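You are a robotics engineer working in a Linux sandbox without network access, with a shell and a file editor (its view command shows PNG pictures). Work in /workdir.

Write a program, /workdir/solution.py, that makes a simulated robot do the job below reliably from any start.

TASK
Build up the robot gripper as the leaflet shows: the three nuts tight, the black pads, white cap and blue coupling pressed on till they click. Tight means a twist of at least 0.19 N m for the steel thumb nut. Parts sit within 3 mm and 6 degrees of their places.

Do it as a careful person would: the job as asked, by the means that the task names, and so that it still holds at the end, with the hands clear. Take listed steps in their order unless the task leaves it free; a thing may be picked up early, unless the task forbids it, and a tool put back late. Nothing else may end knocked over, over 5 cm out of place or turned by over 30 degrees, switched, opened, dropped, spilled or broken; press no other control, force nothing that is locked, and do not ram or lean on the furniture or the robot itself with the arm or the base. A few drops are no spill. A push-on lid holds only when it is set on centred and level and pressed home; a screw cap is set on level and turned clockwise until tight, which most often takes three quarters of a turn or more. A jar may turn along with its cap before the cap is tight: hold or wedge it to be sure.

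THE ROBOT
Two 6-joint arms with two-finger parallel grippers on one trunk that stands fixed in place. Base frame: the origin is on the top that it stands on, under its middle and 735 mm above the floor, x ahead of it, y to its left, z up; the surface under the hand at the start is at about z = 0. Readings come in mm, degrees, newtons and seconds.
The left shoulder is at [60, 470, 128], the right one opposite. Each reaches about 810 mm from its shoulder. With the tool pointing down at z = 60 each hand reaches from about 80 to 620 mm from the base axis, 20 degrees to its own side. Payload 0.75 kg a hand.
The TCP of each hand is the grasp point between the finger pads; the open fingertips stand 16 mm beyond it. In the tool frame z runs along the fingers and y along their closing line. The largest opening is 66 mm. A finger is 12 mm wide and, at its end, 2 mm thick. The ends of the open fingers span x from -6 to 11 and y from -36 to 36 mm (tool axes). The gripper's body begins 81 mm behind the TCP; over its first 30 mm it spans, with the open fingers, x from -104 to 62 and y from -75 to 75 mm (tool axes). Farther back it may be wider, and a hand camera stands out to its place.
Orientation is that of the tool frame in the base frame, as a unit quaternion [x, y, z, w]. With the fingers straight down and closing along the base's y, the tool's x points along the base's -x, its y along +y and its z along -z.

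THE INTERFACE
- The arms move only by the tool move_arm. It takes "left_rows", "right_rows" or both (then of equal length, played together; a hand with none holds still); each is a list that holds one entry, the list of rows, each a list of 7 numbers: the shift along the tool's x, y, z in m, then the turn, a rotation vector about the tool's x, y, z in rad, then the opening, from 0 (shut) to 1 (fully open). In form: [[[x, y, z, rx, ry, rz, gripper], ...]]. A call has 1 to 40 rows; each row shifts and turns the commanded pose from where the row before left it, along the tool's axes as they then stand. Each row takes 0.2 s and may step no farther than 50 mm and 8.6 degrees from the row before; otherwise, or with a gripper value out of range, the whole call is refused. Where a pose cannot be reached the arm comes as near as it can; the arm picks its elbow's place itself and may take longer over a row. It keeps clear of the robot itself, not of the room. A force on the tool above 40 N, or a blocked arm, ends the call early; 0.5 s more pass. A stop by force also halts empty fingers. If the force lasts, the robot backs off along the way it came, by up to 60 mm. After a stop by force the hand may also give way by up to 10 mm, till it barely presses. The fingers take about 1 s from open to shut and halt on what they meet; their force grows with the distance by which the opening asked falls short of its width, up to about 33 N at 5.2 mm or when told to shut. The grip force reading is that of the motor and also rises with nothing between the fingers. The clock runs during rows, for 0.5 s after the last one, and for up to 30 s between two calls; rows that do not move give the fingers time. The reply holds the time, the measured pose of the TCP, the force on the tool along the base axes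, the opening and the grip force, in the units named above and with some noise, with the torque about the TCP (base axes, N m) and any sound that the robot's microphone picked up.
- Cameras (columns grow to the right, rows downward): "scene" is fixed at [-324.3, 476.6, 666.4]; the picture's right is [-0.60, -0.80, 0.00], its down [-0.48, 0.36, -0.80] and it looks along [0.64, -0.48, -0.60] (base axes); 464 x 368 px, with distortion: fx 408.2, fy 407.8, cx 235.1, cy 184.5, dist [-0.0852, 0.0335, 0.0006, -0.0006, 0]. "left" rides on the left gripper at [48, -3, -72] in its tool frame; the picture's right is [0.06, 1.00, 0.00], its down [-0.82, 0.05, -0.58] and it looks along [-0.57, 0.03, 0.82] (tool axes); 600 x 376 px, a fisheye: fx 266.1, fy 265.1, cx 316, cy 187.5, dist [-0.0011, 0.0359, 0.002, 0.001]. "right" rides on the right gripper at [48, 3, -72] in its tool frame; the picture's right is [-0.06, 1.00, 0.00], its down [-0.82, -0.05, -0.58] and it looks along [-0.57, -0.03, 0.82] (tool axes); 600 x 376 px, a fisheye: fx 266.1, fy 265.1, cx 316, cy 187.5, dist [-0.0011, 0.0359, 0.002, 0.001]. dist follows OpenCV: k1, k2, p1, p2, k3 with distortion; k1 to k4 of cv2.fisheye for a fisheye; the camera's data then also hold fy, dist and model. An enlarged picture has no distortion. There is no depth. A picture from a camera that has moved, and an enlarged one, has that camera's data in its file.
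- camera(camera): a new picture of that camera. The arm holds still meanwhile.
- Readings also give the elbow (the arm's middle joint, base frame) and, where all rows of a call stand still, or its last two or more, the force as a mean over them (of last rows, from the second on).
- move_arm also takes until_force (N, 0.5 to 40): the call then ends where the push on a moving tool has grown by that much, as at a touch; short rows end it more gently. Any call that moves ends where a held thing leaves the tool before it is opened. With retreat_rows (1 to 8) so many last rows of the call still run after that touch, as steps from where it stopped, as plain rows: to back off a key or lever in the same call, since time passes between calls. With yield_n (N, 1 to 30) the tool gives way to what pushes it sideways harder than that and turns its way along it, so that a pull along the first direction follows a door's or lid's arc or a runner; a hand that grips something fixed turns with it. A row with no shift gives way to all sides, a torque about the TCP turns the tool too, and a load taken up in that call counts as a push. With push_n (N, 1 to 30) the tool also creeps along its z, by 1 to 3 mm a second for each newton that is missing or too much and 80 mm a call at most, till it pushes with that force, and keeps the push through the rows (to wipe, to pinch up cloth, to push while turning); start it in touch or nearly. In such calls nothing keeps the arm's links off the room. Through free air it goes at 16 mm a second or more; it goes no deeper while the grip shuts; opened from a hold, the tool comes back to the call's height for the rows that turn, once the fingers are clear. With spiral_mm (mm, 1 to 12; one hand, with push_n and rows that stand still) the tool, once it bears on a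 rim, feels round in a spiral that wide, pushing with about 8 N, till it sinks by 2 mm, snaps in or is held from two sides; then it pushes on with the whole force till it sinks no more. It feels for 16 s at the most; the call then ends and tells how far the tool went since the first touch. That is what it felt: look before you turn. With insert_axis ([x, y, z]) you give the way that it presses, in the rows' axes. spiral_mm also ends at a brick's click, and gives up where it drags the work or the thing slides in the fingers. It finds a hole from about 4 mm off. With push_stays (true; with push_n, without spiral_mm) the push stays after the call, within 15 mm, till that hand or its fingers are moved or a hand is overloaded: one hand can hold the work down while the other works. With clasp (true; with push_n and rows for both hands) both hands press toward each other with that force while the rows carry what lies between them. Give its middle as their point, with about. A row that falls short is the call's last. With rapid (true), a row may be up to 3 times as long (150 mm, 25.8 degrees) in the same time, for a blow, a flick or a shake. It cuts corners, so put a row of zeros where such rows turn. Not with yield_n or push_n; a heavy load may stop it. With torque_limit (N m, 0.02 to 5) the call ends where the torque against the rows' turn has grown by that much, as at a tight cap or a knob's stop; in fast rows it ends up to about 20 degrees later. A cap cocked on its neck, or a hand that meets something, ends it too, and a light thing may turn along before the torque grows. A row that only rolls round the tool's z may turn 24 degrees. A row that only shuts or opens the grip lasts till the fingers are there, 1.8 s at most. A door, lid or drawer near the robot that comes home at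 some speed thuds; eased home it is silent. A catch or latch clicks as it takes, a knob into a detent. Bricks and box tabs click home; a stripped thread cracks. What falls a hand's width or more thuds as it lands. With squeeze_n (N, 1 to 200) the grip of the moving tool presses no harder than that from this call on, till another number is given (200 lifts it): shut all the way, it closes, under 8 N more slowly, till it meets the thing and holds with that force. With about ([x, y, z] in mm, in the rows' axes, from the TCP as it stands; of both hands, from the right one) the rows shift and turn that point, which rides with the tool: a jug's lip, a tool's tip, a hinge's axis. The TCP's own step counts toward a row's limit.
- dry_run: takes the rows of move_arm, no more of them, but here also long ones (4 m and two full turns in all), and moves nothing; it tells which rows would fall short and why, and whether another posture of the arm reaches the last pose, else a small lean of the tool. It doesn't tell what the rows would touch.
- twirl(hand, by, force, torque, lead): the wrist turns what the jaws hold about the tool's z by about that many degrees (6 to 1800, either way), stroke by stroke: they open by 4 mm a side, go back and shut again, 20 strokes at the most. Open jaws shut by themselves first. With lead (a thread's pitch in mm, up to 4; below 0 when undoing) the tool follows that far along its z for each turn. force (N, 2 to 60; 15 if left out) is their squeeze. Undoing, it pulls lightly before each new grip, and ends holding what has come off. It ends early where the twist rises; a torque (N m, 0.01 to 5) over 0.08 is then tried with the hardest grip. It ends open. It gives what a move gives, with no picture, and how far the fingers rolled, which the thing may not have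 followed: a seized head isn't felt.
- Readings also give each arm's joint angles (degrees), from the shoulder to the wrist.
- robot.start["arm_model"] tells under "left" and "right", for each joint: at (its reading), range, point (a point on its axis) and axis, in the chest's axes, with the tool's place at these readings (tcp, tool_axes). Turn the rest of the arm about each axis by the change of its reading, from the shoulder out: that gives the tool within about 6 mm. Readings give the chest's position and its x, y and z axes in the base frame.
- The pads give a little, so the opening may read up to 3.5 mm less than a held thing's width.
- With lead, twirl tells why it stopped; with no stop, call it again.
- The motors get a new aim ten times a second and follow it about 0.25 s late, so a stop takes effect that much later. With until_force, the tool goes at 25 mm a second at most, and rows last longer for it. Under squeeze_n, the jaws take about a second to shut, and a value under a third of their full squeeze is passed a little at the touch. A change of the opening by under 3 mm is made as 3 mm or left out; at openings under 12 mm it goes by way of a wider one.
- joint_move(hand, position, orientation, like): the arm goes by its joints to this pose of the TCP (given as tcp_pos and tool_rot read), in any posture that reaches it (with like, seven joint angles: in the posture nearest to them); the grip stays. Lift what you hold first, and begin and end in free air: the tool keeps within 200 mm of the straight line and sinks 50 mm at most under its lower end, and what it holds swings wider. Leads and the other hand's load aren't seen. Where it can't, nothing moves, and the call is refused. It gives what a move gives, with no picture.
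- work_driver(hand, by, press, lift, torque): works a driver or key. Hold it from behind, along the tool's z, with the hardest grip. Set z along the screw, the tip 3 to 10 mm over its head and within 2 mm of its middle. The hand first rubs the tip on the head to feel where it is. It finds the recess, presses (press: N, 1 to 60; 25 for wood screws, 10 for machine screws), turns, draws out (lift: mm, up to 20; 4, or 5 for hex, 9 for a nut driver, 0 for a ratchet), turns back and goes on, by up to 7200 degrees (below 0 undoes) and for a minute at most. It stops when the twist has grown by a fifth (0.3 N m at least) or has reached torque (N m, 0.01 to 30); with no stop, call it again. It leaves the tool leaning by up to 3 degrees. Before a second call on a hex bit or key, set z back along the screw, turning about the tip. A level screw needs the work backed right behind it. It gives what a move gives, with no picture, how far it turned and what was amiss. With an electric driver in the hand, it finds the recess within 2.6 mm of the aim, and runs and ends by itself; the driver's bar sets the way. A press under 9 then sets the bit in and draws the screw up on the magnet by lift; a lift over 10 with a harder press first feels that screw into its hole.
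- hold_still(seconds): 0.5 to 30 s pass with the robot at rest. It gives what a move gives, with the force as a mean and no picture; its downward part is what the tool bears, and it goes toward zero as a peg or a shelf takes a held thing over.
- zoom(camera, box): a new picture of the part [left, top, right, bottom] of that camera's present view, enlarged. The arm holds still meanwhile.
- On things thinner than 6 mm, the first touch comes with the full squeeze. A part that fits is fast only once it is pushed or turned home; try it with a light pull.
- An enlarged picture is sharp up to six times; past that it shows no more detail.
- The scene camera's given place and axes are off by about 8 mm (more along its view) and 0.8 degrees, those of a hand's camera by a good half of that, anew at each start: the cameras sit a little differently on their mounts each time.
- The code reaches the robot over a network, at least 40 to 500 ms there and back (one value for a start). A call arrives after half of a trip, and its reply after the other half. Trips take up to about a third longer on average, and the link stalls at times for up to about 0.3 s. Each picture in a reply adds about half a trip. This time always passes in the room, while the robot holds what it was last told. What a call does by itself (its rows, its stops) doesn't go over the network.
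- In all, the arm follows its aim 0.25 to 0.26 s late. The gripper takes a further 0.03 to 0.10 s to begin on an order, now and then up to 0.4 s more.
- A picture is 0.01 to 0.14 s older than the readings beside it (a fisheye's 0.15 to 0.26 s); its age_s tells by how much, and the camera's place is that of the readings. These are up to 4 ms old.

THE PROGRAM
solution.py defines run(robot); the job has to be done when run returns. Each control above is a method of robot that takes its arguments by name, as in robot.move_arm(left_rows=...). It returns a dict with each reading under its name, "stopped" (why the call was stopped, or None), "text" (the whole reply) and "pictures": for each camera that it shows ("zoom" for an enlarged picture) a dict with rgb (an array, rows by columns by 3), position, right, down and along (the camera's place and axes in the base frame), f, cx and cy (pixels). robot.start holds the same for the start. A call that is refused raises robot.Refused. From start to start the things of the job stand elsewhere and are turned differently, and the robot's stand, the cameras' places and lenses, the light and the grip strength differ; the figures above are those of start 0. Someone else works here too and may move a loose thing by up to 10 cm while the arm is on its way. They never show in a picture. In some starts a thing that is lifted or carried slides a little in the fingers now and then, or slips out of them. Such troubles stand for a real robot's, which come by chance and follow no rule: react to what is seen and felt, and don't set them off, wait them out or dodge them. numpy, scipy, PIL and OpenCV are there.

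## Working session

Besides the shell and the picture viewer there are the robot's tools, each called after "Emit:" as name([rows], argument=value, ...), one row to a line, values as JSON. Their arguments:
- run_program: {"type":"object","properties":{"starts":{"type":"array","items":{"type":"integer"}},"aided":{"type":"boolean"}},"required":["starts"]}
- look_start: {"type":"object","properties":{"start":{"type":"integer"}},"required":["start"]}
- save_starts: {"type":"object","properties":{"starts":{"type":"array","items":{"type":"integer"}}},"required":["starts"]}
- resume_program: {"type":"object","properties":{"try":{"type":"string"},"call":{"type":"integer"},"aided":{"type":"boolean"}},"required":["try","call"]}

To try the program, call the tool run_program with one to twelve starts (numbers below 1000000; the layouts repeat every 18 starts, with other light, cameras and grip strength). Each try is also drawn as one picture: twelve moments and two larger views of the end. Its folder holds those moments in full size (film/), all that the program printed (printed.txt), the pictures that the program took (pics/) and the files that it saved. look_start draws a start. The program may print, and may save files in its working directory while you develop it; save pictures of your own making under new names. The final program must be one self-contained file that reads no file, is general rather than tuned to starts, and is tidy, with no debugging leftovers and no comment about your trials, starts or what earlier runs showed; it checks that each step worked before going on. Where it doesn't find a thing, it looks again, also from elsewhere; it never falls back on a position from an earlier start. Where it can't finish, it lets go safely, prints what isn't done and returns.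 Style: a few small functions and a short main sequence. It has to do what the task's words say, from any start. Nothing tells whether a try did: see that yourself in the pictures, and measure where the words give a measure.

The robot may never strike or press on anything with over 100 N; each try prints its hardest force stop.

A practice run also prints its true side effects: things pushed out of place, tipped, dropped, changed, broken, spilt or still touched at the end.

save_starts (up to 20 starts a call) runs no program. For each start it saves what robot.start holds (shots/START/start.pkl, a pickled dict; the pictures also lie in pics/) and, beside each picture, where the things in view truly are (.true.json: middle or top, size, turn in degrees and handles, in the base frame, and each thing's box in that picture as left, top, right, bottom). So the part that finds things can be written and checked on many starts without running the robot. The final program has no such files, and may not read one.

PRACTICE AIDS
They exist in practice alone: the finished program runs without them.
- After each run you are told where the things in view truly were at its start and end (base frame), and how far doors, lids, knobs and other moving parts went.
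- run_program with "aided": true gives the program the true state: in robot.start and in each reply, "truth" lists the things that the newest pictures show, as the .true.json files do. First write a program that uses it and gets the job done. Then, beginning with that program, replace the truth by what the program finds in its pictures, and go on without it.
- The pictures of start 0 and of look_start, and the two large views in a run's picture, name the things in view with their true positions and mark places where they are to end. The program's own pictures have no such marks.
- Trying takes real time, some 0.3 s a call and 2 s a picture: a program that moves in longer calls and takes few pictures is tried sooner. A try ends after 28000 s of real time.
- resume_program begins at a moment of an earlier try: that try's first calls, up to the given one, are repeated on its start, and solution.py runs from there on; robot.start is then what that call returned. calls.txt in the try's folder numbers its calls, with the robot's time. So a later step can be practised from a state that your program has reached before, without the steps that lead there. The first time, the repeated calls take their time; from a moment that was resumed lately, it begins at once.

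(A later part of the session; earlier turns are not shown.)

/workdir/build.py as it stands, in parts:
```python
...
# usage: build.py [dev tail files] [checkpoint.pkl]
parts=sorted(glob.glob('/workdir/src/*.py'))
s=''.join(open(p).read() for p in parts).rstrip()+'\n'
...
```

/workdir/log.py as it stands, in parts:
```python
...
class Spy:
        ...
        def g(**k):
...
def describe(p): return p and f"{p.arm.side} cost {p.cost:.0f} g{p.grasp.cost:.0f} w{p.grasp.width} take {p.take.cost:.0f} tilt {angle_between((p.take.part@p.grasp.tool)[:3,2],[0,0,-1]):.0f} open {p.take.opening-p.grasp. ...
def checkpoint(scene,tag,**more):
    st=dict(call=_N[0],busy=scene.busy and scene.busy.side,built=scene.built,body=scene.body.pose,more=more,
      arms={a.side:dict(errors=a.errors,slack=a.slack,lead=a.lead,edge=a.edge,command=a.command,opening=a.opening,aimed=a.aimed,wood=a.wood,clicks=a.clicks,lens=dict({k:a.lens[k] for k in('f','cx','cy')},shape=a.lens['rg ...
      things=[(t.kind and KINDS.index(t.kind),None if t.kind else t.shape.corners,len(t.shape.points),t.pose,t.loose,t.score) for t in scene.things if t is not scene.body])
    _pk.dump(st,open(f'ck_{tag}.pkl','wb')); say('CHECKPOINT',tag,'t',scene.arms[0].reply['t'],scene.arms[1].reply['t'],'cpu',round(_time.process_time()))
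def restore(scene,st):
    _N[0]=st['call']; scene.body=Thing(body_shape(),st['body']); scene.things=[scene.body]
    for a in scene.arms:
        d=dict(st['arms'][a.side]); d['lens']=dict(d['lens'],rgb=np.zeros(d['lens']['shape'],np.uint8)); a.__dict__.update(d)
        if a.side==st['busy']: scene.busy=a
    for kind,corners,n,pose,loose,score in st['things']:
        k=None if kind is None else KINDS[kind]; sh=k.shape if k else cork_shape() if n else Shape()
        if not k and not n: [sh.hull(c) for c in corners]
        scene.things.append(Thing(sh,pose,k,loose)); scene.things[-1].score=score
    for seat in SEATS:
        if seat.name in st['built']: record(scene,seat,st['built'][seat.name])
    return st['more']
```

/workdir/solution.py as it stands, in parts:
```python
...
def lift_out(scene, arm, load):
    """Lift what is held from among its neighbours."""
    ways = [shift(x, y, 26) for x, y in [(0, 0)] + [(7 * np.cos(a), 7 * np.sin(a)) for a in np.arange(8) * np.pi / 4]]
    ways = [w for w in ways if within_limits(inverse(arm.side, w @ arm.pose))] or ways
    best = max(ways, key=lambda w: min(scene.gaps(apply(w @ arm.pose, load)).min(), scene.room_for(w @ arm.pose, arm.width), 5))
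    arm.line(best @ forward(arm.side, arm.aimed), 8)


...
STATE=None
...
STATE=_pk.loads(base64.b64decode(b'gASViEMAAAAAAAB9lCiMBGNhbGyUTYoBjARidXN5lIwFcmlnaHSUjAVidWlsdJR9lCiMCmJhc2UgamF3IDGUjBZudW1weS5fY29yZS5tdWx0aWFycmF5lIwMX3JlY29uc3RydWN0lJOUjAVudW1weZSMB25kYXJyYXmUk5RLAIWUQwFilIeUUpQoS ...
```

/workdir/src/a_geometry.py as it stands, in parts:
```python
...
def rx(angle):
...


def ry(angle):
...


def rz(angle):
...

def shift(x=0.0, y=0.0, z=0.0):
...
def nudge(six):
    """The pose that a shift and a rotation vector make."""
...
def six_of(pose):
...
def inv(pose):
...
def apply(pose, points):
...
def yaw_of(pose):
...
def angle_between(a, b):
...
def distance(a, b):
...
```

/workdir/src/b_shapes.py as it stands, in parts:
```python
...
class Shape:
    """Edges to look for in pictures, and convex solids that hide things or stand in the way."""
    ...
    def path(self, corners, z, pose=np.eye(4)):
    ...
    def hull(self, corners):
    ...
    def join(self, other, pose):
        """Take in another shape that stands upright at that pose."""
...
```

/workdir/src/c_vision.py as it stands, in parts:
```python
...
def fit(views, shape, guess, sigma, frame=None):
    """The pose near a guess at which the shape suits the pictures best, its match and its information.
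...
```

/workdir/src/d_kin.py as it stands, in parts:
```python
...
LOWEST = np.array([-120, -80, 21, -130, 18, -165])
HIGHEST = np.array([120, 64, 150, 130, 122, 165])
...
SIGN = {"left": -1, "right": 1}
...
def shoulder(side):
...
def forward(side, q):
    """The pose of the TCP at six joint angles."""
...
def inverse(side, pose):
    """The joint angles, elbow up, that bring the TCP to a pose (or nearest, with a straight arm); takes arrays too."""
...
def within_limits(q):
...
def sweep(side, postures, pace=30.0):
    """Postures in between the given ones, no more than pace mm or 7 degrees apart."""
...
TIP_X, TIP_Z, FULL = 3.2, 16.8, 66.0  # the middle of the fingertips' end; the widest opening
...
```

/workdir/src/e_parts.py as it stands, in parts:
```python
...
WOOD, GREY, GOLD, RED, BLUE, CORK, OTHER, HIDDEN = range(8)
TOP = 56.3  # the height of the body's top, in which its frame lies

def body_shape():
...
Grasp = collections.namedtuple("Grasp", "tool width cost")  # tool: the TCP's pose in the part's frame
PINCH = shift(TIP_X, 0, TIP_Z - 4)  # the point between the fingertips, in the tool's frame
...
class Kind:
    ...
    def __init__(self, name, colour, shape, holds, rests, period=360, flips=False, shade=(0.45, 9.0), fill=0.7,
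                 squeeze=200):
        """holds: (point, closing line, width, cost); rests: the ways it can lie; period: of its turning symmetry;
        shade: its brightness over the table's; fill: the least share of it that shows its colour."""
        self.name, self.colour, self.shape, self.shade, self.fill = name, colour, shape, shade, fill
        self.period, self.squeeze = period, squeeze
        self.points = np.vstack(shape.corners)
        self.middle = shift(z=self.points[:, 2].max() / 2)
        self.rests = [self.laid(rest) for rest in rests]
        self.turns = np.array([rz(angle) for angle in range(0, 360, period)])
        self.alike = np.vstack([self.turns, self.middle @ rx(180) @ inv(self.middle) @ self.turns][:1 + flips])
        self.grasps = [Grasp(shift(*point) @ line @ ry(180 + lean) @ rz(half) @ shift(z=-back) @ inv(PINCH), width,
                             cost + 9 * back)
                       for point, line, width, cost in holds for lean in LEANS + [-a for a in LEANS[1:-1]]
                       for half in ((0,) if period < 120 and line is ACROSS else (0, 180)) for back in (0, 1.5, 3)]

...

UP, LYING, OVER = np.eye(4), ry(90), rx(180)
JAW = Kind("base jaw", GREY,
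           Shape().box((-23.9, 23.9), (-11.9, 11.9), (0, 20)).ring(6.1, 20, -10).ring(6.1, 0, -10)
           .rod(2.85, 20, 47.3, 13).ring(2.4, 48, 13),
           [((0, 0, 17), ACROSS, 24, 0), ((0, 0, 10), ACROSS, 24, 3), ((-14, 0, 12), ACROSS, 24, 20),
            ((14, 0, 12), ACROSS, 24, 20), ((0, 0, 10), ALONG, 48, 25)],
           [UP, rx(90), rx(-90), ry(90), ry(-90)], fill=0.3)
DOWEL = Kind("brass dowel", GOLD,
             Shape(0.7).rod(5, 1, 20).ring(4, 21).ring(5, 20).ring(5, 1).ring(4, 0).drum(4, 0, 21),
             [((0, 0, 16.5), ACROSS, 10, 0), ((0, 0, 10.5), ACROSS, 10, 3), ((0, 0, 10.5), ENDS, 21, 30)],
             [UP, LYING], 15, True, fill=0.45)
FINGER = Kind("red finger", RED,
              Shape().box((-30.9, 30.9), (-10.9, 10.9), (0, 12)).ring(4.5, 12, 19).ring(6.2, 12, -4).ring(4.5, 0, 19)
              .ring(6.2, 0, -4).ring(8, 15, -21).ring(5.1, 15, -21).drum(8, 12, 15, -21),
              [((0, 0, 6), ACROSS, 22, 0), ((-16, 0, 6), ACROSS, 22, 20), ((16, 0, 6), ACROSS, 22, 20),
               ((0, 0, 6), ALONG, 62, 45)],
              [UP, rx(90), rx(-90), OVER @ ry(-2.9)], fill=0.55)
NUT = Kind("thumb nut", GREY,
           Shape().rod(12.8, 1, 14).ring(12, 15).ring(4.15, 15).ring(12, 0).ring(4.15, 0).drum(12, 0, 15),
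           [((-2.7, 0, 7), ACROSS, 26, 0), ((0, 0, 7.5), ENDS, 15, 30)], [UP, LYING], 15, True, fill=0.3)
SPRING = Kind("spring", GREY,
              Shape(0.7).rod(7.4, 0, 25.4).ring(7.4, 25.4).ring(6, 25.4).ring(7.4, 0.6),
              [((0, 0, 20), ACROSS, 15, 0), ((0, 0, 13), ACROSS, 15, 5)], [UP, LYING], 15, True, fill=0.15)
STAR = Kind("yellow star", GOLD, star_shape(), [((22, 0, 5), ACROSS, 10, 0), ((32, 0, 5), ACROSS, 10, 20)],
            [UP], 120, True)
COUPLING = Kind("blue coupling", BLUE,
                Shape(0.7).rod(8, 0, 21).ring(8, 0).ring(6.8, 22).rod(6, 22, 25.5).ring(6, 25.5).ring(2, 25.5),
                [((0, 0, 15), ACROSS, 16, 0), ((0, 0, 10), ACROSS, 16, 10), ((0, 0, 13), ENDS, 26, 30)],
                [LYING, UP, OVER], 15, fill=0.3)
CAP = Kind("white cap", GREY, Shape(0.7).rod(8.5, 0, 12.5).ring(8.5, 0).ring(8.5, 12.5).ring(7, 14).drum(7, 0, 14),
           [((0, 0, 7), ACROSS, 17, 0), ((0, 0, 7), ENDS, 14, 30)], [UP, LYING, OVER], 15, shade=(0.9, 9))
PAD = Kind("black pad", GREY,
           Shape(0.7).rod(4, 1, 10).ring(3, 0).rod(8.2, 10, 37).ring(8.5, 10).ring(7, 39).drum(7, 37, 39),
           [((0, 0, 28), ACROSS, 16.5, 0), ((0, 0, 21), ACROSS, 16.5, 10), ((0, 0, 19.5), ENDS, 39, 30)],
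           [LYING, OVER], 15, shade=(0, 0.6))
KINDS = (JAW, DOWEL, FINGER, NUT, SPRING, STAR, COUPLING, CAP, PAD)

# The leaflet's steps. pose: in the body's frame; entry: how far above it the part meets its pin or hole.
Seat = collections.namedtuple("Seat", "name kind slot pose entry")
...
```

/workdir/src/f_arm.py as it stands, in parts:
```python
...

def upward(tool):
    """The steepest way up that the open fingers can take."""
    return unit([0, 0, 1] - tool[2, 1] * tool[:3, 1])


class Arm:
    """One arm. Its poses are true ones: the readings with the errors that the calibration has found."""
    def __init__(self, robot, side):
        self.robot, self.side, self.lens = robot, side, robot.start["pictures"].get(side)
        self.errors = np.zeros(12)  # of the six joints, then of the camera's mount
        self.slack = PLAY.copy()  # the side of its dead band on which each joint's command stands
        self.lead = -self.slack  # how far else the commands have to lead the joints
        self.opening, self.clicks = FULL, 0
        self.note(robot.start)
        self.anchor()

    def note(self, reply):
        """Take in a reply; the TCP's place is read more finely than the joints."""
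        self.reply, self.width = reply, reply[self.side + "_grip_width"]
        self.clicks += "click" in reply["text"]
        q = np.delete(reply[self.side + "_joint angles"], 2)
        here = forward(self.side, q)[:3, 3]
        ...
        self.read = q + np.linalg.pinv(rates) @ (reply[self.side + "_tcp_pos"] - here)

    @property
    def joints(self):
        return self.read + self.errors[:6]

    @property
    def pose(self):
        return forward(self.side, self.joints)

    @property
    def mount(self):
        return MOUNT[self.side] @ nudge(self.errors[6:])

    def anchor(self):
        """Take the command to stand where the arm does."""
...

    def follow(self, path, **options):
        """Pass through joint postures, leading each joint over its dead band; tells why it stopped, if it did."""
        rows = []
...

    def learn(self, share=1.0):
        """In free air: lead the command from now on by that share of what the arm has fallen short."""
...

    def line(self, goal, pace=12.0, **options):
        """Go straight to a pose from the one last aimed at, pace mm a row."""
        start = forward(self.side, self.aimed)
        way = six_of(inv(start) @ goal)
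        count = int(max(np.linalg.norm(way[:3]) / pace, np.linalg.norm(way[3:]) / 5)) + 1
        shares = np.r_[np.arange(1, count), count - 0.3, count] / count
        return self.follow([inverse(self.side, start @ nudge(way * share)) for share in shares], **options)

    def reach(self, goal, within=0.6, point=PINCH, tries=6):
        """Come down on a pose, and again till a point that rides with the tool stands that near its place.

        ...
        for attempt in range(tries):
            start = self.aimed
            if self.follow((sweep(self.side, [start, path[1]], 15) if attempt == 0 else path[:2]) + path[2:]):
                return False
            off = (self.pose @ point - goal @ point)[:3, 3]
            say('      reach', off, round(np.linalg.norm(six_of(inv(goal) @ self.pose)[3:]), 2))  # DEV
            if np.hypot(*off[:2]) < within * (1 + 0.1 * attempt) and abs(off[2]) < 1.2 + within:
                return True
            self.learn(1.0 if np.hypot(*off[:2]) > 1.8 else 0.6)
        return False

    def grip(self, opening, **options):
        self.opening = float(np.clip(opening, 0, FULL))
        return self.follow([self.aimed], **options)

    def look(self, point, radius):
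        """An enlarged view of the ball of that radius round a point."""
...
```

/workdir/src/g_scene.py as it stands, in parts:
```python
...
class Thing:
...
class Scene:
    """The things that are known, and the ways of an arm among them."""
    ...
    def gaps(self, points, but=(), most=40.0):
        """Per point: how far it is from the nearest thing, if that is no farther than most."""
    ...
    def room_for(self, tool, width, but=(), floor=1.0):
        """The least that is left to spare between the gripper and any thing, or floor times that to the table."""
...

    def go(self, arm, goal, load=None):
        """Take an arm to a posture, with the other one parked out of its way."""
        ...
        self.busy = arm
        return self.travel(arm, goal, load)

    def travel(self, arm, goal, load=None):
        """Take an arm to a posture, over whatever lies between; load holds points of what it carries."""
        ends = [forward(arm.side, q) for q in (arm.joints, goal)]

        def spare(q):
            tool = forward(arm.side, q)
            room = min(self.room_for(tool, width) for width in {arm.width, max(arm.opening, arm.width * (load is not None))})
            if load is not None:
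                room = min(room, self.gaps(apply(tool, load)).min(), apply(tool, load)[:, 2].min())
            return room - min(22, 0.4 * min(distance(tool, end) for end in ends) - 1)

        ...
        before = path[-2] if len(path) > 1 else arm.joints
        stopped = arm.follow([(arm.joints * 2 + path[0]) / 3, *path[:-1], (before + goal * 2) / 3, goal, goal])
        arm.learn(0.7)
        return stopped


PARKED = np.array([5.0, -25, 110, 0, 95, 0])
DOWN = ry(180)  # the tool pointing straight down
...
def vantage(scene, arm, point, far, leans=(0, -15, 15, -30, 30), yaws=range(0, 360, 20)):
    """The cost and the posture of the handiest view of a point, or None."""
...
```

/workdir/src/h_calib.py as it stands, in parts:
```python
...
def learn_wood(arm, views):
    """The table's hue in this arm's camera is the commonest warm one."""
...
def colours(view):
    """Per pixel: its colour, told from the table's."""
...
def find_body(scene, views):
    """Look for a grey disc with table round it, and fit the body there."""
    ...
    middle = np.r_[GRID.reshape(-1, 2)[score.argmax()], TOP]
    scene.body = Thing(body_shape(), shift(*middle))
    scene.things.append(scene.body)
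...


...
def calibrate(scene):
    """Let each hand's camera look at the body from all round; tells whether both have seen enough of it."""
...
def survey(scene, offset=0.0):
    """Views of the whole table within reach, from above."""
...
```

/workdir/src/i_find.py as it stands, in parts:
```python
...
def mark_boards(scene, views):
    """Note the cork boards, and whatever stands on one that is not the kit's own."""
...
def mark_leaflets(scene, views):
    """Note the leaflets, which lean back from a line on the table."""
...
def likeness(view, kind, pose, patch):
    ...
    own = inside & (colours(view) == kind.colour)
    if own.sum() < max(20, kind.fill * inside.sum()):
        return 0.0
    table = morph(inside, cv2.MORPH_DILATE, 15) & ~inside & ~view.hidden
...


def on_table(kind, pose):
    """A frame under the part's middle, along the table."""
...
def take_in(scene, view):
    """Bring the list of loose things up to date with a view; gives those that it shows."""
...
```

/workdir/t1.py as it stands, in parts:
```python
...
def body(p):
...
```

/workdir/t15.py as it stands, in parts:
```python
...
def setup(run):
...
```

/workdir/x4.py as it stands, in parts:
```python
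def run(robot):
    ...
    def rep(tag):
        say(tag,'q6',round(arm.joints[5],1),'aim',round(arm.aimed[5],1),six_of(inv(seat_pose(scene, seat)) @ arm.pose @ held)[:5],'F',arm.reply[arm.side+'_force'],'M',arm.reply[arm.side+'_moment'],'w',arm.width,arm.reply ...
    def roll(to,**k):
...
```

```bash
cd /workdir && cp -r src src_bak1 && python3 - <<'E'
import re
def sub(f,a,b,n=1):
    s=open('src/'+f).read(); assert a in s,(f,a); open('src/'+f,'w').write(s.replace(a,b) if n==0 else s.replace(a,b,n))
sub('e_parts.py','TOP = 56.3','TOP = 58.0')
s=open('src/e_parts.py').read()
s=s[:s.index("# The leaflet's steps")]+'''# The leaflet's steps. pose: in the body's frame; entry: how far above that the part meets its pin or hole;
# rest: how far above it the part is let go, or stops until it is screwed or pressed.
Seat = collections.namedtuple("Seat", "name kind slot pose entry rest")
SEATS = [Seat(kind.name + ("" if slot is None else f" {slot + 1}"), kind, slot, rz(120 * (slot or 0)) @ pose, entry, rest)
         for kind, slots, pose, entry, rest in (
             (JAW, range(3), shift(53.5, 0, -12), 12, 0), (DOWEL, range(3), shift(43, 0, -2.6), 10.6, 0),
             (FINGER, range(3), shift(47, 0, 8), 28, 0), (NUT, range(3), shift(66, 0, 20), 16, 6.5),
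             (SPRING, [None], shift(), 44.6, 8), (STAR, [None], rz(60) @ shift(z=26), 18.6, 0),
             (COUPLING, [None], shift(-61.9), 11.5, 4), (CAP, [None], shift(z=35), 9.6, 4),
             (PAD, range(3), shift(26, 0, 13), 10, 4)) for slot in slots]


'''
open('src/e_parts.py','w').write(s)
sub('f_arm.py','''def upward(tool):''','''class Mishap(Exception):
    """Something has not gone as planned."""


def upward(tool):''')
sub('f_arm.py','''        self.opening, self.clicks = FULL, 0
''','''        self.opening, self.clicks = FULL, 0
        self.kind = self.held = None  # the part between the fingers, and its pose in the tool's frame
''')
sub('f_arm.py','''    def anchor(self):''','''    @property
    def aim(self):
        return forward(self.side, self.aimed)

    @property
    def load(self):
        """Points of what the fingers hold, in the tool's frame."""
        return apply(self.held, self.kind.points) if self.kind else PINCH[None, :3, 3]

    def anchor(self):''')
sub('f_arm.py','''        """Pass through joint postures, leading each joint over its dead band; tells why it stopped, if it did."""''',
'''        """Pass through joint postures, leading each joint over its dead band; tells whether the torque limit ended that."""''')
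sub('f_arm.py','''                self.anchor()
                break
        return self.reply["stopped"]
''','''                self.anchor()
                if "torque grew" in self.reply["stopped"]:
                    return True
                raise Mishap(self.reply["stopped"])
        return False
''')
sub('f_arm.py','''        start = forward(self.side, self.aimed)
        way = six_of''','''        start = self.aim
        way = six_of''')
sub('f_arm.py','''        return self.follow([inverse(self.side, start @ nudge(way * share)) for share in shares], **options)
''','''        self.follow([inverse(self.side, start @ nudge(way * share)) for share in shares])

    def rise(self, height, pace=8.0):
        self.line(shift(*height * upward(self.aim)) @ self.aim, pace)

    def roll(self, angle, **options):
        """Turn the last joint alone, to that angle."""
        count = int(abs(angle - self.aimed[5]) / 8) + 1
        return self.follow(np.linspace(self.aimed, np.r_[self.aimed[:5], angle], count + 1)[1:], **options)
''')
sub('f_arm.py','pace=12.0, **options):','pace=12.0):')
sub('f_arm.py','''            start = self.aimed
            if self.follow((sweep(self.side, [start, path[1]], 15) if attempt == 0 else path[:2]) + path[2:]):
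                return False
''','''            self.follow((sweep(self.side, [self.aimed, path[1]], 15) if attempt == 0 else path[:2]) + path[2:])
''')
sub('f_arm.py','''abs(off[2]) < 1.2 + within:
                return True
            self.learn(1.0 if np.hypot(*off[:2]) > 1.8 else 0.6)
        return False
''','''abs(off[2]) < 1.2 + within:
                break
            self.learn(1.0 if np.hypot(*off[:2]) > 1.8 else 0.6)
''')
sub('f_arm.py','''        return self.follow([self.aimed], **options)''','''        self.follow([self.aimed], **options)''')
sub('g_scene.py','''    def go(self, arm, goal, load=None):''','''    def go(self, arm, goal):''')
sub('g_scene.py','''        return self.travel(arm, goal, load)''','''        self.travel(arm, goal)''')
sub('g_scene.py','''    def travel(self, arm, goal, load=None):
        """Take an arm to a posture, over whatever lies between; load holds points of what it carries."""''','''    def travel(self, arm, goal):
        """Take an arm to a posture, over whatever lies between."""''')
sub('g_scene.py','''            room = min(self.room_for(tool, width) for width in {arm.width, max(arm.opening, arm.width * (load is not None))})
            if load is not None:
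                room = min(room, self.gaps(apply(tool, load)).min(), apply(tool, load)[:, 2].min())
''','''            load = apply(tool, arm.load)
            room = min(self.gaps(load).min(), load[:, 2].min(),
                       *(self.room_for(tool, width) for width in {arm.width, arm.opening or arm.width}))
''')
sub('g_scene.py','''        stopped = arm.follow(''','''        arm.follow(''')
sub('g_scene.py','''        arm.learn(0.7)
        return stopped
''','''        arm.learn(0.7)
''')
sub('i_find.py','''    if own.sum() < max(20, kind.fill * inside.sum()):
        return 0.0''','''    if own.sum() < max(20, kind.fill * inside.sum()) or kind.colour == GREY and (colours(view)[inside] == GOLD).mean() > 0.3:
        return 0.0''')
s=open('src/i_find.py').read().rstrip()+'''


def look_over(scene, arm, point, fars, radius):
    """Look down at a spot of the table, from the first of these distances that suits; gives the loose things seen."""
    for far in fars:
        way = vantage(scene, arm, point, far)
        if way:
            scene.go(arm, way[1])
            return take_in(scene, arm.look(point, radius))
    return []


'''
open('src/i_find.py','w').write(s)
E
cat > src/j_plan.py <<'E'
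# ---------------------------------------------------------------- choosing arms and grasps

Stand = collections.namedtuple("Stand", "cost part opening")  # the part's pose, and how wide the fingers open there
Plan = collections.namedtuple("Plan", "cost arm grasp take put")
Job = collections.namedtuple("Job", "cost arm thing seat goals")  # with no seat, the goals are poses on the table
HOVER = 10.0  # how far over its entry a held part is first looked at
DETOUR = 70.0  # the cost of putting a part down and taking it again


def middle_of(thing):
    return (thing.pose @ thing.kind.middle if thing.kind else thing.pose)[:3, 3]


def seat_pose(scene, seat):
    """Where a part belongs, going by the part that it sits on as that was seen."""
    hosts = {DOWEL: JAW, FINGER: JAW, NUT: JAW, PAD: FINGER}
    host = next((s for s in SEATS if s.kind is hosts.get(seat.kind) and s.slot == seat.slot), None)
    return scene.body.pose @ (scene.built[host.name] @ inv(host.pose) @ seat.pose if host else seat.pose)


def strain(arm, tools, lift):
    """Per tool pose: what its tilt and the arm's posture cost, there and that much higher."""
    tilt = np.degrees(np.arccos(np.clip(-tools[:, 2, 2], -1, 1)))
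    roll = np.degrees(np.arcsin(np.minimum(np.abs(tools[:, 2, 1]), 1)))
    cost = np.where((tilt < 78) & (roll < 32), 0.5 * tilt + np.maximum(tilt - 35, 0) + 1.5 * roll, np.inf)
    able = np.isfinite(cost)
    for q in (inverse(arm.side, shift(z=height) @ tools[able]) for height in (0, lift)):
        spare = np.minimum(q - LOWEST, HIGHEST - q).min(1)
        awkward = 0.06 * np.abs(q[:, 3]) + 0.01 * np.abs(q[:, 5]) + np.maximum(10 - spare, 0) + np.maximum(48 - q[:, 2], 0)
        cost[able] += np.where(spare > 0, awkward, np.inf)
    return cost


def best_stand(scene, arm, grasp, parts, lift, budget, but):
    """The cheapest of these poses of a part at which an arm can open that grasp, or None."""
    tools = parts @ grasp.tool
    costs, best = strain(arm, tools, lift), None
    for k in np.argsort(costs):
        if costs[k] >= budget:
            break
        room, opening = -np.inf, None
        for gap in (6, 4, 2.5, 1.8):
            width = min(grasp.width + 2 * gap, FULL)
            found = min(scene.room_for(tools[k], width, but, floor=20), (width - grasp.width) / 2 - 1)
            if found > room:
                room, opening = found, width
            if room > gap - 3 or room < -6:
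                break
        cost = costs[k] + 12 * max(3.5 - room, 0) + 60 * max(0.8 - room, 0)
        if room > -0.5 and cost < budget:
            budget, best = cost, Stand(cost, parts[k], opening)
    return best


def plan(scene, thing, seat, goals, arms, starts=None, budget=420.0):
    """The cheapest way to take a part (where it is, or at one of the starts) to one of the goals in one grasp, or None."""
    kind, best, lift = thing.kind, None, seat.entry - seat.rest + HOVER if seat else 25
    starts, but = (thing.pose @ kind.alike, ()) if starts is None else (starts, [thing])
    grasps = [g for g in kind.grasps if not (seat and kind is NUT) or g.tool[2, 2] < -0.999]
    bounds = [(g.cost + strain(arm, starts @ g.tool, 25).min(), arm, g) for arm in arms for g in grasps]
    bounds = [(cost, strain(arm, goals @ g.tool, lift).min(), arm, g) for cost, arm, g in bounds if cost < budget]
    for first, second, arm, grasp in sorted(bounds, key=lambda b: b[0] + b[1]):
        if first + second >= budget - 1:
            break
        take = best_stand(scene, arm, grasp, starts, 25, budget - grasp.cost - second, but)
        put = take and best_stand(scene, arm, grasp, goals, lift, budget - grasp.cost - take.cost, [thing])
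        if put:
            budget = grasp.cost + take.cost + put.cost
            best = Plan(budget, arm, grasp, take, put)
    return best


def goals_at(scene, seat):
    return seat_pose(scene, seat) @ shift(z=seat.rest) @ seat.kind.turns


def free_spots(scene, arm, but=()):
    """A few spots of the table, well within an arm's reach, with the most room round them."""
    spots = np.array(list(itertools.product(range(90, 450, 20), range(-360, 361, 20), [8])), float)
    spots = spots[np.abs(np.linalg.norm((spots - shoulder(arm.side))[:, :2], axis=1) - 380) < 160]
    room, chosen = scene.gaps(spots, but, 90) - 0.03 * np.abs(spots[:, 1]), []
    while len(chosen) < 7 and (room.max() > 35 or not chosen):
        chosen.append(spots[room.argmax()])
        room[np.linalg.norm(spots - chosen[-1], axis=1) < 75] = -np.inf
    return [shift(x, y) for x, y, _ in chosen]


def detours(scene, thing, seat, budget):
    """Jobs that put a part down where it is easier to take to its seat."""
    kind = thing.kind
    for arm, rest in itertools.product(scene.arms, kind.rests[:kind.stable]):
        if np.linalg.norm((middle_of(thing) - shoulder(arm.side))[:2]) < 720:
            poses = np.array([spot @ rz(yaw) @ rest for spot in free_spots(scene, arm, [thing]) for yaw in range(0, 360, 20)])
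            second = plan(scene, thing, seat, goals_at(scene, seat), scene.arms, poses, budget - DETOUR)
            goals = second and second.take.part @ kind.alike
            first = second and plan(scene, thing, None, goals, [arm], budget=budget - DETOUR - second.cost)
            if first:
                budget = first.cost + second.cost + DETOUR
                yield Job(budget, arm, thing, None, goals)


def choose(scene, seats):
    """The cheapest next job toward filling one of these seats, or None; parts near the body come first."""
    things = sorted((t for t in scene.things if t.kind is seats[0].kind), key=lambda t: distance(t.pose, scene.body.pose))
    best = Job(700.0, None, None, None, None)
    for thing, seat in itertools.product(things[:len(seats)], seats):
        way = plan(scene, thing, seat, goals_at(scene, seat), scene.arms, budget=min(best.cost, 420))
        if way:
            best = Job(way.cost, way.arm, thing, seat, goals_at(scene, seat))
    for thing, seat in itertools.product(things[:len(seats)], seats):
        if best.cost > DETOUR + 10:
            best = min([best, *detours(scene, thing, seat, best.cost)], key=lambda job: job.cost)
    return best if best.arm else None


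E
python3 - <<'E'
def sub(f,a,b,n=1):
    s=open('/workdir/src/'+f).read(); assert a in s,(f,a); open('/workdir/src/'+f,'w').write(s.replace(a,b,n))
sub('e_parts.py','''squeeze=200):''','''squeeze=200, stable=1):''')
sub('e_parts.py','''rests: the ways it can lie; period''','''rests: the ways it can lie, of which the first are stable; period''')
sub('e_parts.py','''self.period, self.squeeze = period, squeeze''','''self.period, self.squeeze, self.stable = period, squeeze, stable''')
sub('e_parts.py','''[LYING, UP, OVER], 15, fill=0.3)''','''[LYING, UP, OVER], 15, fill=0.3, stable=2)''')
sub('e_parts.py','''[UP, LYING], 15, True, fill=0.15)''','''[UP, LYING], 15, True, fill=0.15,
              squeeze=18)''')
E
cat t20.py
```

```text
exec(open('t15.py').read().split("if __name__")[0])
say=lambda *a:0
def scene_of(run):
    V,arms,C=setup(run); V=V[:C['nsurvey']]
    scene=Scene(list(arms.values())); scene.body=Thing(body_shape(),C['body']); scene.things.append(scene.body)
    f=f'v/{run}.things'
    if os.path.exists(f) and 'fresh' not in os.environ:
        for kind,corners,pose,loose,score in pickle.load(open(f,'rb')):
            k=None if kind is None else KINDS[kind]; sh=k.shape if k else Shape()
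            if not k: [sh.hull(c) for c in corners]
            scene.things.append(Thing(sh,pose,k,loose)); scene.things[-1].score=score
    else:
        mark_boards(scene,V); mark_leaflets(scene,V)
        for v in V: take_in(scene,v)
        pickle.dump([(t.kind and KINDS.index(t.kind),t.shape.corners,t.pose,t.loose,t.score) for t in scene.things[1:]],open(f,'wb'))
    return scene
def tilt(T): return round(angle_between(T[:3,2],[0,0,-1]))
def desc(p): return p and f"{p.arm.side} cost {p.cost:.0f} g{p.grasp.cost:.0f} w{p.grasp.width} take {p.take.cost:.0f} tilt {tilt(p.take.part@p.grasp.tool)} open {p.take.opening-p.grasp.width:.0f} put {p.put.cost:.0f} tilt {tilt(p.put.part@p.grasp.tool)} open {p.put.opening-p.grasp.width:.0f}"
if __name__=='__main__':
  for run in sys.argv[1:]:
    scene=scene_of(run); print(run,[sum(th.kind is k for th in scene.things) for k in KINDS])
    for seat in SEATS:
        t=time.time(); c=[(plan_seating(scene,th,seat,scene.arms),th) for th in scene.things if th.kind is seat.kind]
        p,th=min(c,key=lambda x:x[0].cost if x[0] else 999)
        if not p or p.cost>float(os.environ.get('c',0)): print('  ',seat.name,th.pose[:2,3].round(),desc(p),round(time.time()-t,1),'s')
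        scene.things.remove(th); scene.built[seat.name]=seat.pose; scene.body.shape.join(seat.kind.shape,seat.pose)
```

```bash
cd /workdir && cat > src/k_handle.py <<'E'
# ---------------------------------------------------------------- taking a part and laying it down

def sight_part(scene, job):
    """Look at a job's part from close by; gives it as it is seen now."""
    spot = middle_of(job.thing)
    look_over(scene, job.arm, spot, (170, 210, 260), 80)
    near = [t for t in scene.things if t.kind is job.thing.kind and np.linalg.norm(middle_of(t) - spot) < 25]
    if not near:
        raise Mishap("the part is not where it was")
    return min(near, key=lambda t: np.linalg.norm(middle_of(t) - spot))


def hover_over(scene, thing, way):
    """Bring the open fingers to just over a part and look at it once more; gives its pose and the height to come from."""
    arm, kind, part = way.arm, thing.kind, way.take.part
    tool = part @ way.grasp.tool
    clear = min(apply(part, kind.shape.corners[0])[:, 2].max() - (tool @ PINCH)[2, 3], 14) + 7
    arm.opening = way.take.opening
    scene.go(arm, inverse(arm.side, shift(*(clear + 20) * upward(tool)) @ tool))
    arm.reach(shift(*(clear + 3) * upward(tool)) @ tool, 3, tries=2)
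    view = arm.look(middle_of(thing), kind.size + 15)
    view.screens += [(t.shape, t.pose) for t in scene.things if t is not thing]
    part, score, _ = fit([view], kind.shape, part, [2, 2, 1.2, 0.4, 0.4, 3], on_table(kind, part))
    say('    closer', round(score, 2), six_of(inv(tool) @ part @ way.grasp.tool), 'z', round(apply(part, kind.points)[:, 2].min(), 1))  # DEV
    if score < 0.45:
        scene.things.remove(thing)
        raise Mishap("the part does not show under the fingers")
    return part, clear


def lift_out(scene, arm):
    """Lift what is held from among its neighbours."""
    ways = [shift(x, y, 26) for x, y in [(0, 0)] + [(7 * np.cos(a), 7 * np.sin(a)) for a in np.arange(8) * np.pi / 4]]
    ways = [w for w in ways if within_limits(inverse(arm.side, w @ arm.pose))] or ways
    best = max(ways, key=lambda w: min(scene.gaps(apply(w @ arm.pose, arm.load)).min(), scene.room_for(w @ arm.pose, arm.width), 5))
    arm.line(best @ arm.aim, 8)


def pick(scene, thing, way):
    """Close the fingers on a part and lift it."""
    arm, grasp = way.arm, way.grasp
    part, clear = hover_over(scene, thing, way)
    tool = part @ grasp.tool
    arm.reach(shift(*clear * upward(tool)) @ tool, 0.8)
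    arm.line(tool, 4)
    for _ in range(3):
        high = (arm.pose @ PINCH - tool @ PINCH)[2, 3]
        if high > 1.2:
            arm.line(shift(z=-min(high, 2.5)) @ arm.aim, 4)
    off = (inv(arm.pose) @ tool @ PINCH - PINCH)[:3, 3]
    arm.grip(0, squeeze_n=thing.kind.squeeze)
    say('    shut', arm.width, 'of', grasp.width, arm.reply[arm.side + '_grasp_force'], 'off', off)  # DEV
    if not -4.5 < arm.width - grasp.width < 2:
        arm.grip(way.take.opening + 2)
        raise Mishap("the fingers have not closed on the part")
    scene.things.remove(thing)
    arm.kind, arm.held = thing.kind, shift(off[0], 0, off[2]) @ inv(grasp.tool)
    lift_out(scene, arm)
    sight_held(scene, arm)


def sight_held(scene, arm):
    """Bring the pose of the part between the fingers up to date; it may have slid."""
    view = arm.look((arm.pose @ arm.held @ arm.kind.middle)[:3, 3], max(arm.kind.size + 6, 28))
    view.screens.append((scene.body.shape, scene.body.pose))
    still, slid = (fit([view], arm.kind.shape, view.tool @ arm.held, sigma, view.tool @ PINCH)
                   for sigma in ([0.6, 0.3, 0.6, 0.7, 1.5, 0.7], [4, 0.5, 4, 1.5, 10, 1.5]))
    say('    held', [(six_of(inv(PINCH) @ inv(view.tool) @ t[0] @ inv(arm.held) @ PINCH), round(t[1], 2)) for t in (still, slid)])  # DEV
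    pose, score, _ = slid if slid[1] > still[1] + 0.14 else still
    if score < 0.35:
        raise Mishap("the part does not show between the fingers")
    arm.held = inv(view.tool) @ pose


def let_go(arm, opening):
    """Open the fingers and lift them clear."""
    arm.kind = None
    arm.grip(opening)
    arm.rise(30)


def lay_down(scene, arm, stand):
    """Put the held part on the table."""
    scene.go(arm, inverse(arm.side, shift(z=26) @ stand.part @ inv(arm.held)))
    sight_held(scene, arm)
    arm.reach(shift(z=7) @ stand.part @ inv(arm.held), 2, arm.held, 3)
    arm.line(shift(z=-1.5 - (arm.pose @ arm.held - stand.part)[2, 3]) @ arm.aim, 2.5)
    scene.things.append(Thing(arm.kind.shape, stand.part, arm.kind, True))
    let_go(arm, stand.opening)


def put_aside(scene, arm):
    """Put the held part on the table, wherever and however that is handiest."""
    kind, grasp = arm.kind, Grasp(inv(arm.held), arm.width + 1.5, 0)
    poses = np.array([spot @ rz(yaw) @ rest @ same for spot in free_spots(scene, arm) for yaw in range(0, 360, 45)
                      for rest in kind.rests for same in kind.alike[::2]])
    stand = best_stand(scene, arm, grasp, poses, 25, 1000, ())
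    lay_down(scene, arm, stand or Stand(0, poses[strain(arm, poses @ grasp.tool, 25).argmin()], FULL))


# ---------------------------------------------------------------- setting a part in its seat

def sight_body(scene, view):
    """Bring the body's pose up to date with a view."""
    body = scene.body
    level = shift(*body.pose[:2, 3], TOP) @ rz(yaw_of(body.pose))
    for size in (1, 4):
        pose, score, _ = fit([view], body.shape, level, np.array([1.5, 1.5, 1, 0.4, 0.4, 0.7]) * size)
        say('    body', six_of(inv(level) @ pose), round(score, 2))  # DEV
        if score > 0.5:
            body.pose = pose
            return


def tool_for(scene, arm, seat, turned, lift):
    """The tool pose that holds the part that far over its seat, turned like a given pose."""
    goal = max(seat_pose(scene, seat) @ seat.kind.turns, key=lambda p: (p[:3, :3] * turned[:3, :3]).sum())
    if seat.kind.period < 120:
        goal = goal @ rz(yaw_of(inv(goal) @ turned))
    return goal @ shift(z=lift) @ inv(arm.held)


def height_over(scene, arm, seat):
    return (inv(seat_pose(scene, seat)) @ arm.pose @ arm.held)[2, 3]


def offer(scene, arm, seat, turned):
    """Bring the held part to just over its pin or hole, by sight."""
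    for attempt in range(5):
        if attempt < 2:
            sight_held(scene, arm)
        view = arm.look(((arm.pose @ arm.held @ seat.kind.middle)[:3, 3] + seat_pose(scene, seat)[:3, 3]) / 2, 70)
        view.screens.append((seat.kind.shape, view.tool @ arm.held))
        sight_body(scene, view)
        off = six_of(inv(tool_for(scene, arm, seat, turned, seat.entry) @ arm.held) @ arm.pose @ arm.held)
        say('    off', off)  # DEV
        if attempt and np.hypot(*off[:2]) < 0.55 + 0.15 * attempt and np.linalg.norm(off[3:]) < 1.5:
            return
        low = tool_for(scene, arm, seat, turned, seat.rest)
        if not within_limits(inverse(arm.side, low)) or scene.room_for(low, arm.width, floor=20) < -3:
            raise Mishap("the part sits badly in the fingers")
        arm.reach(tool_for(scene, arm, seat, turned, seat.entry + 3.5), 0.5, arm.held)


def lower(scene, arm, seat):
    """Lower the held part straight into its seat; tells whether it has got there."""
    start, top = arm.aim, height_over(scene, arm, seat)
    for height in np.r_[np.arange(seat.entry - 3, seat.rest + 1, -4.0), seat.rest - 1.5, seat.rest - 3.5]:
        arm.line(shift(z=height - top) @ start, 2.5)
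        reached = height_over(scene, arm, seat)
        say('    lower', round(height, 1), six_of(inv(seat_pose(scene, seat)) @ arm.pose @ arm.held)[:5], arm.reply[arm.side + '_force'], arm.clicks)  # DEV
        if reached > height + 5 or reached < seat.rest + 0.5:
            break
    return reached < seat.rest + 2.8


def insert(scene, arm, seat, turned):
    """Put the held part on its pin or in its hole."""
    scene.go(arm, inverse(arm.side, tool_for(scene, arm, seat, turned, seat.entry + HOVER)))
    for _ in range(5):
        offer(scene, arm, seat, turned)
        if lower(scene, arm, seat):
            return
        say('    BLOCKED')  # DEV
        arm.line(tool_for(scene, arm, seat, turned, seat.entry + HOVER), 6)
    raise Mishap("the part does not go into its seat")


def built_parts(scene, but=None):
    """The shapes and poses of the bare body and of what is built in."""
    return [(BODY, scene.body.pose)] + [(seat.kind.shape, scene.body.pose @ scene.built[seat.name])
                                        for seat in SEATS if seat.name in scene.built and seat is not but]


def inspect(scene, arm, seat, height=0.0):
    """Look at a seat; gives the view, how well that shows the part there, and how high over its place that stands."""
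    place = seat_pose(scene, seat) @ shift(z=height)
    view = arm.look((place @ seat.kind.middle)[:3, 3], 60)
    view.screens.append((seat.kind.shape, place))
    sight_body(scene, view)
    view.screens = view.screens[:1] + built_parts(scene, seat)
    pose, score, _ = fit([view], seat.kind.shape, seat_pose(scene, seat) @ shift(z=height), [0.6, 0.6, 3, 1, 1, 2])
    say('    inspect', six_of(inv(seat_pose(scene, seat)) @ pose), round(score, 2))  # DEV
    return view, score, (inv(seat_pose(scene, seat)) @ pose)[2, 3]


def record(scene, seat, view):
    """Note a part as built in, and where a view shows it and the parts under it."""
    scene.built[seat.name] = inv(scene.body.pose) @ seat_pose(scene, seat)
    for other in SEATS:
        if other.slot == seat.slot and other.name in scene.built:
            view.screens = view.screens[:1] + built_parts(scene, other)
            pose, score, _ = fit([view], other.kind.shape, scene.body.pose @ scene.built[other.name], [0.7, 0.7, 0.1, 0.1, 0.1, 2])
            pose = inv(scene.body.pose) @ pose
            say('    record', other.name, six_of(inv(other.pose) @ pose), round(score, 2))  # DEV
            if score > 0.55:
                scene.built[other.name] = shift(*pose[:2, 3], other.pose[2, 3]) @ rz(yaw_of(pose))
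    assemble(scene)


def assemble(scene):
    scene.body.shape = body_shape()
    for shape, pose in built_parts(scene)[1:]:
        scene.body.shape.join(shape, inv(scene.body.pose) @ pose)


E
cat > src/l_fasten.py <<'E'
# ---------------------------------------------------------------- screwing down and pressing home

STROKE = 158.0  # how far the wrist rolls to either side
TIGHT = 0.25  # the twist (N m) that has to show in the reading, which holds some 0.04 of the wrist's own friction


def regrip_nut(scene, arm, seat, angle, squeeze):
    """Let go of a nut on its stud, look at it and take it again with the wrist at that angle; gives its height."""
    arm.kind = None
    arm.grip(37)
    arm.roll(angle)
    _, score, height = inspect(scene, arm, seat, 3)
    if score < 0.5:
        raise Mishap("the nut does not show on its stud")
    place = seat_pose(scene, seat)
    tool = shift(*place[:2, 3], place[2, 3] + 4 + height / 2 + TIP_Z) @ rz(yaw_of(arm.aim @ DOWN)) @ DOWN
    off = (arm.pose - tool)[:3, 3]
    if np.hypot(*off[:2]) > 1.3 or abs(off[2]) > 2:
        arm.reach(tool, 0.8, np.eye(4), 4)
    arm.grip(0, squeeze_n=squeeze)
    return height


def twist_tight(arm):
    """Turn the held nut on, bit by bit, till it takes the twist or the fingers slip; gives the greatest twist."""
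    most = 0.0
    for _ in range(16):
        arm.roll(arm.aimed[5] + 1.5)
        twist = arm.reply[arm.side + "_moment"][2]
        say('    twist', twist, round(arm.aimed[5] - arm.joints[5], 1), arm.width)  # DEV
        most = max(most, twist)
        if most > TIGHT + 0.07 or most > TIGHT and twist < most - 0.06:
            break
    arm.roll(arm.joints[5] - 0.5)
    return most


def screw_down(scene, arm, seat):
    """Screw down the nut that the fingers hold on its stud."""
    seated = arm.roll(STROKE, torque_limit=0.12)
    for _ in range(16):
        height = regrip_nut(scene, arm, seat, -STROKE + 40 * seated, 200 if seated else 20)
        if seated and height < 2.5 and twist_tight(arm) >= TIGHT:
            return let_go(arm, 38)
        arm.line(shift(z=-1) @ arm.aim)
        seated = arm.roll(STROKE, torque_limit=0.12)
        arm.line(shift(z=1) @ arm.aim)
    raise Mishap("the nut does not get tight")


def press_home(scene, arm, seat, opening):
    """Push the held part down till it clicks."""
    let_go(arm, opening)


E
cat > src/m_main.py <<'E'
# ---------------------------------------------------------------- the job

def get_bearings(scene):
    """Find the body, calibrate the arms on it and find the parts; tells whether that has worked."""
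    views = survey(scene)
    for arm in scene.arms:
        learn_wood(arm, views)
    if not (find_body(scene, views) or find_body(scene, survey(scene, 60))) or not (calibrate(scene) or calibrate(scene)):
        return False
    for view in views:
        view.place()
    mark_boards(scene, views)
    mark_leaflets(scene, views)
    for view in views:
        take_in(scene, view)
    say([sum(th.kind is k for th in scene.things) for k in KINDS])  # DEV
    return True


def search(scene, seats, offset):
    """Look closely at the things that are not known, then at the whole table, till there is a job for these seats."""
    for thing in sorted((t for t in scene.things if t.loose and not t.kind), key=lambda t: distance(t.pose, scene.body.pose)):
        arm = min(scene.arms, key=lambda arm: np.linalg.norm(shoulder(arm.side) - middle_of(thing)))
        if any(t.kind is seats[0].kind for t in look_over(scene, arm, middle_of(thing), (170, 210, 260), 80)):
            return
    for view in survey(scene, offset):
        take_in(scene, view)


def build_in(scene, arm, seat, stand):
    """Build the held part in, and make sure that it sits there."""
    insert(scene, arm, seat, stand.part)
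    checkpoint(scene, f'{len(scene.built)}i', seat=seat.name, stand=tuple(stand))  # DEV
    if seat.kind is NUT:
        screw_down(scene, arm, seat)
    elif seat.kind in (COUPLING, CAP, PAD):
        press_home(scene, arm, seat, stand.opening)
    else:
        let_go(arm, stand.opening)
    view, score, height = inspect(scene, arm, seat)
    if score < 0.45 or height > 4:
        raise Mishap("the part does not show in its seat")
    record(scene, seat, view)


def carry_out(scene, job):
    thing = sight_part(scene, job)
    way = plan(scene, thing, job.seat, job.goals, [job.arm])
    say('    seen', round(thing.score, 2), middle_of(thing), describe(way))  # DEV
    if way:
        pick(scene, thing, way)
        checkpoint(scene, f'{len(scene.built)}h', seat=job.seat and job.seat.name, stand=tuple(way.put))  # DEV
        if job.seat:
            build_in(scene, job.arm, job.seat, way.put)
        else:
            lay_down(scene, job.arm, way.put)


def recover(scene, spot):
    """Get the busy hand empty and clear, and look round the spot where its part was last."""
    arm = scene.busy
    if arm.kind and arm.width < 3:
        arm.kind, spot = None, arm.pose[:3, 3] * [1, 1, 0]
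    if arm.kind:
        arm.rise(30)
        put_aside(scene, arm)
    else:
        let_go(arm, max(arm.opening, arm.width + 6))
    look_over(scene, arm, spot, (300, 340), 170)


def do_step(scene, kind):
    """Build in all parts of a kind; tells whether that has worked."""
    spot = None
    for attempt in range(16):
        seats = [seat for seat in SEATS if seat.kind is kind and seat.name not in scene.built]
        if not seats:
            return True
        if len(scene.built) >= UNTIL: raise SystemExit  # DEV
        try:
            if spot is not None:
                recover(scene, spot)
            job, spot = choose(scene, seats), None
            if job:
                say('==', kind.name, job.seat and job.seat.name, job.arm.side, round(job.cost), middle_of(job.thing))  # DEV
                spot = middle_of(job.thing)
                carry_out(scene, job)
                spot = None
                checkpoint(scene, len(scene.built) if job.seat else f'{len(scene.built)}s')  # DEV
            else:
                search(scene, seats, 50 * np.sin(2.0 * attempt))
        except Mishap as mishap:
            say('MISHAP', mishap)  # DEV
            spot = scene.busy.pose[:3, 3] * [1, 1, 0] if spot is None else spot
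    return False


def run(robot):
    robot = Spy(robot)  # DEV
    scene = Scene([Arm(robot, side) for side in SIGN])
    if resumed(scene) or get_bearings(scene):
        checkpoint(scene, len(scene.built))  # DEV
        all(do_step(scene, kind) for kind in KINDS)
    for arm in scene.arms:
        scene.travel(arm, PARKED)
    missing = [seat.name for seat in SEATS if seat.name not in scene.built]
    print("Not done: " + ", ".join(missing) if missing else "The gripper is built up.")
E
python3 - <<'E'
def sub(f,a,b,n=1):
    s=open('/workdir/'+f).read(); assert a in s,(f,a); open('/workdir/'+f,'w').write(s.replace(a,b,n))
sub('src/m_main.py','def search(scene, seats','def seek(scene, seats'); sub('src/m_main.py','search(scene, seats, 50','seek(scene, seats, 50')
sub('src/e_parts.py','''        self.rests = [self''','''        self.size = np.linalg.norm(self.points - self.middle[:3, 3], axis=1).max()
        self.rests = [self''')
sub('src/e_parts.py','''UP, LYING, OVER = np.eye(4), ry(90), rx(180)
''','''BODY = body_shape()
UP, LYING, OVER = np.eye(4), ry(90), rx(180)
''')
sub('src/h_calib.py','Thing(body_shape(), shift(*middle))','Thing(BODY, shift(*middle))')
sub('log.py',"clicks=a.clicks,","clicks=a.clicks,held=a.held,kind=a.kind and KINDS.index(a.kind),")
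sub('log.py',"a.__dict__.update(d)","a.__dict__.update(d); a.kind=None if d['kind'] is None else KINDS[d['kind']]")
sub('log.py','''    for seat in SEATS:
        if seat.name in st['built']: record(scene,seat,st['built'][seat.name])
    return st['more']
''','''    scene.built=st['built']; assemble(scene)
    return st['more']
UNTIL=99
def resumed(scene):
    if not STATE: return False
    more=restore(scene,STATE)
    if more: go_on(scene,more)
    return True
def go_on(scene,more):
    arm=scene.busy; stand=Stand(*more['stand']); seat=next((s for s in SEATS if s.name==more['seat']),None)
    if not seat: return lay_down(scene,arm,stand)
    global insert
    old=insert
    if height_over(scene,arm,seat)<seat.entry and distance(arm.pose@arm.held,seat_pose(scene,seat))<30: insert=lambda *a:0
    try: build_in(scene,arm,seat,stand)
    finally: insert=old
''')
sub('log.py',"            return r\n","""            for l in r.get('text','').splitlines():
                if not l.startswith(('t:','left_','right_','chest','stopped')) and n not in('zoom','camera'): say('TEXT',l)
            return r
""")
sub('src/m_main.py',"if len(scene.built) >= UNTIL: raise SystemExit  # DEV","if len(scene.built) >= UNTIL: return False  # DEV")
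E
cat > t20.py <<'E'
exec(open('t15.py').read().split("if __name__")[0])
say=lambda *a:0
def scene_of(run):
    V,arms,C=setup(run); V=V[:C['nsurvey']]
    scene=Scene(list(arms.values())); scene.body=Thing(body_shape(),C['body']); scene.things.append(scene.body)
    f=f'v/{run}.things'
    if os.path.exists(f) and 'fresh' not in os.environ:
        for kind,corners,pose,loose,score in pickle.load(open(f,'rb')):
            k=None if kind is None else KINDS[kind]; sh=k.shape if k else Shape()
            if not k: [sh.hull(c) for c in corners]
            scene.things.append(Thing(sh,pose,k,loose)); scene.things[-1].score=score
    else:
        mark_boards(scene,V); mark_leaflets(scene,V)
        for v in V: take_in(scene,v)
        pickle.dump([(t.kind and KINDS.index(t.kind),t.shape.corners,t.pose,t.loose,t.score) for t in scene.things[1:]],open(f,'wb'))
    return scene
def tilt(T): return round(angle_between(T[:3,2],[0,0,-1]))
def desc(p): return p and f"{p.arm.side} cost {p.cost:.0f} g{p.grasp.cost:.0f} w{p.grasp.width} take {p.take.cost:.0f} tilt {tilt(p.take.part@p.grasp.tool)} open {p.take.opening-p.grasp.width:.0f} put {p.put.cost:.0f} tilt {tilt(p.put.part@p.grasp.tool)} open {p.put.opening-p.grasp.width:.0f} camz {(p.put.part@p.grasp.tool)[2,0]:.1f}"
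def play(scene,c):
    for kind in KINDS:
      for k in range(9):
        seats=[s for s in SEATS if s.kind is kind and s.name not in scene.built]
        if not seats: break
        t=time.time(); job=choose(scene,seats)
        if not job: print('   NO JOB',kind.name,[middle_of(t).round() for t in scene.things if t.kind is kind]); scene.built.update({s.name:s.pose for s in seats}); break
        p=plan(scene,job.thing,job.seat,job.goals,[job.arm])
        if job.cost>c or not job.seat: print('  ',kind.name,job.seat and job.seat.slot,round(job.cost),middle_of(job.thing)[:2].round(),desc(p),'' if job.seat else p.put.part[:2,3].round(),round(time.time()-t,1),'s',flush=True)
        if job.seat: scene.things.remove(job.thing); scene.built[job.seat.name]=job.seat.pose; assemble(scene)
        else: job.thing.pose=p.put.part
if __name__=='__main__':
  for run in sys.argv[1:]:
    scene=scene_of(run); print(run,[sum(th.kind is k for th in scene.things) for k in KINDS])
    play(scene,float(os.environ.get('c',0)))
E
export OMP_NUM_THREADS=1; (c=60 python3 t20.py 012_start0 > v/p0.txt 2>&1 &); c=60 python3 t20.py 013_start11; cat v/p0.txt
```

```text
013_start11 [3, 3, 3, 4, 1, 1, 1, 1, 3]
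   brass dowel 1 78 [266.  72.] left cost 78 g27 w10 take 35 tilt 16 open 8 put 16 tilt 16 open 12 camz -0.3  18.7 s
   brass dowel 0 208 [163.  49.] left cost 208 g27 w10 take 34 tilt 30 open 12 put 147 tilt 60 open 12 camz 0.9  4.6 s
   thumb nut None 72 [344. -94.] right cost 2 g0 w26 take 2 tilt 0 open 12 put 0 tilt 0 open 12 camz -0.0 [ 130. -100.] 0.6 s
   blue coupling None 76 [ 353. -235.] right cost 76 g0 w16 take 26 tilt 38 open 12 put 51 tilt 52 open 12 camz -0.8  0.7 s
   black pad 0 79 [414.  -7.] left cost 79 g0 w16.5 take 29 tilt 38 open 12 put 51 tilt 52 open 12 camz 0.8  4.8 s
   black pad 1 81 [ 216. -362.] right cost 81 g0 w16.5 take 16 tilt 30 open 12 put 65 tilt 60 open 12 camz -0.9  3.0 s
   black pad None 291 [ 262. -121.] right cost 145 g37 w16.5 take 100 tilt 15 open 5 put 8 tilt 15 open 12 camz 0.3 [  87. -219.] 7.1 s
   black pad 2 76 [  90. -200.] right cost 76 g0 w16.5 take 22 tilt 38 open 12 put 54 tilt 52 open 12 camz -0.8  0.4 s
012_start0 [3, 3, 3, 3, 1, 1, 1, 1, 3]
   red finger 2 90 [336.  83.] left cost 90 g34 w22 take 40 tilt 24 open 5 put 17 tilt 24 open 12 camz 0.4  3.5 s
   NO JOB blue coupling [array([ 284., -106.,    8.])]
   black pad 0 80 [ 351. -348.] right cost 80 g0 w16.5 take 17 tilt 30 open 12 put 64 tilt 60 open 12 camz -0.9  5.3 s
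   black pad 1 89 [ 432. -186.] right cost 89 g0 w16.5 take 24 tilt 30 open 12 put 64 tilt 60 open 12 camz 0.9  3.1 s
   black pad 2 157 [451. -68.] right cost 157 g27 w16.5 take 36 tilt 21 open 12 put 94 tilt 75 open 8 camz 1.0  1.9 s
```

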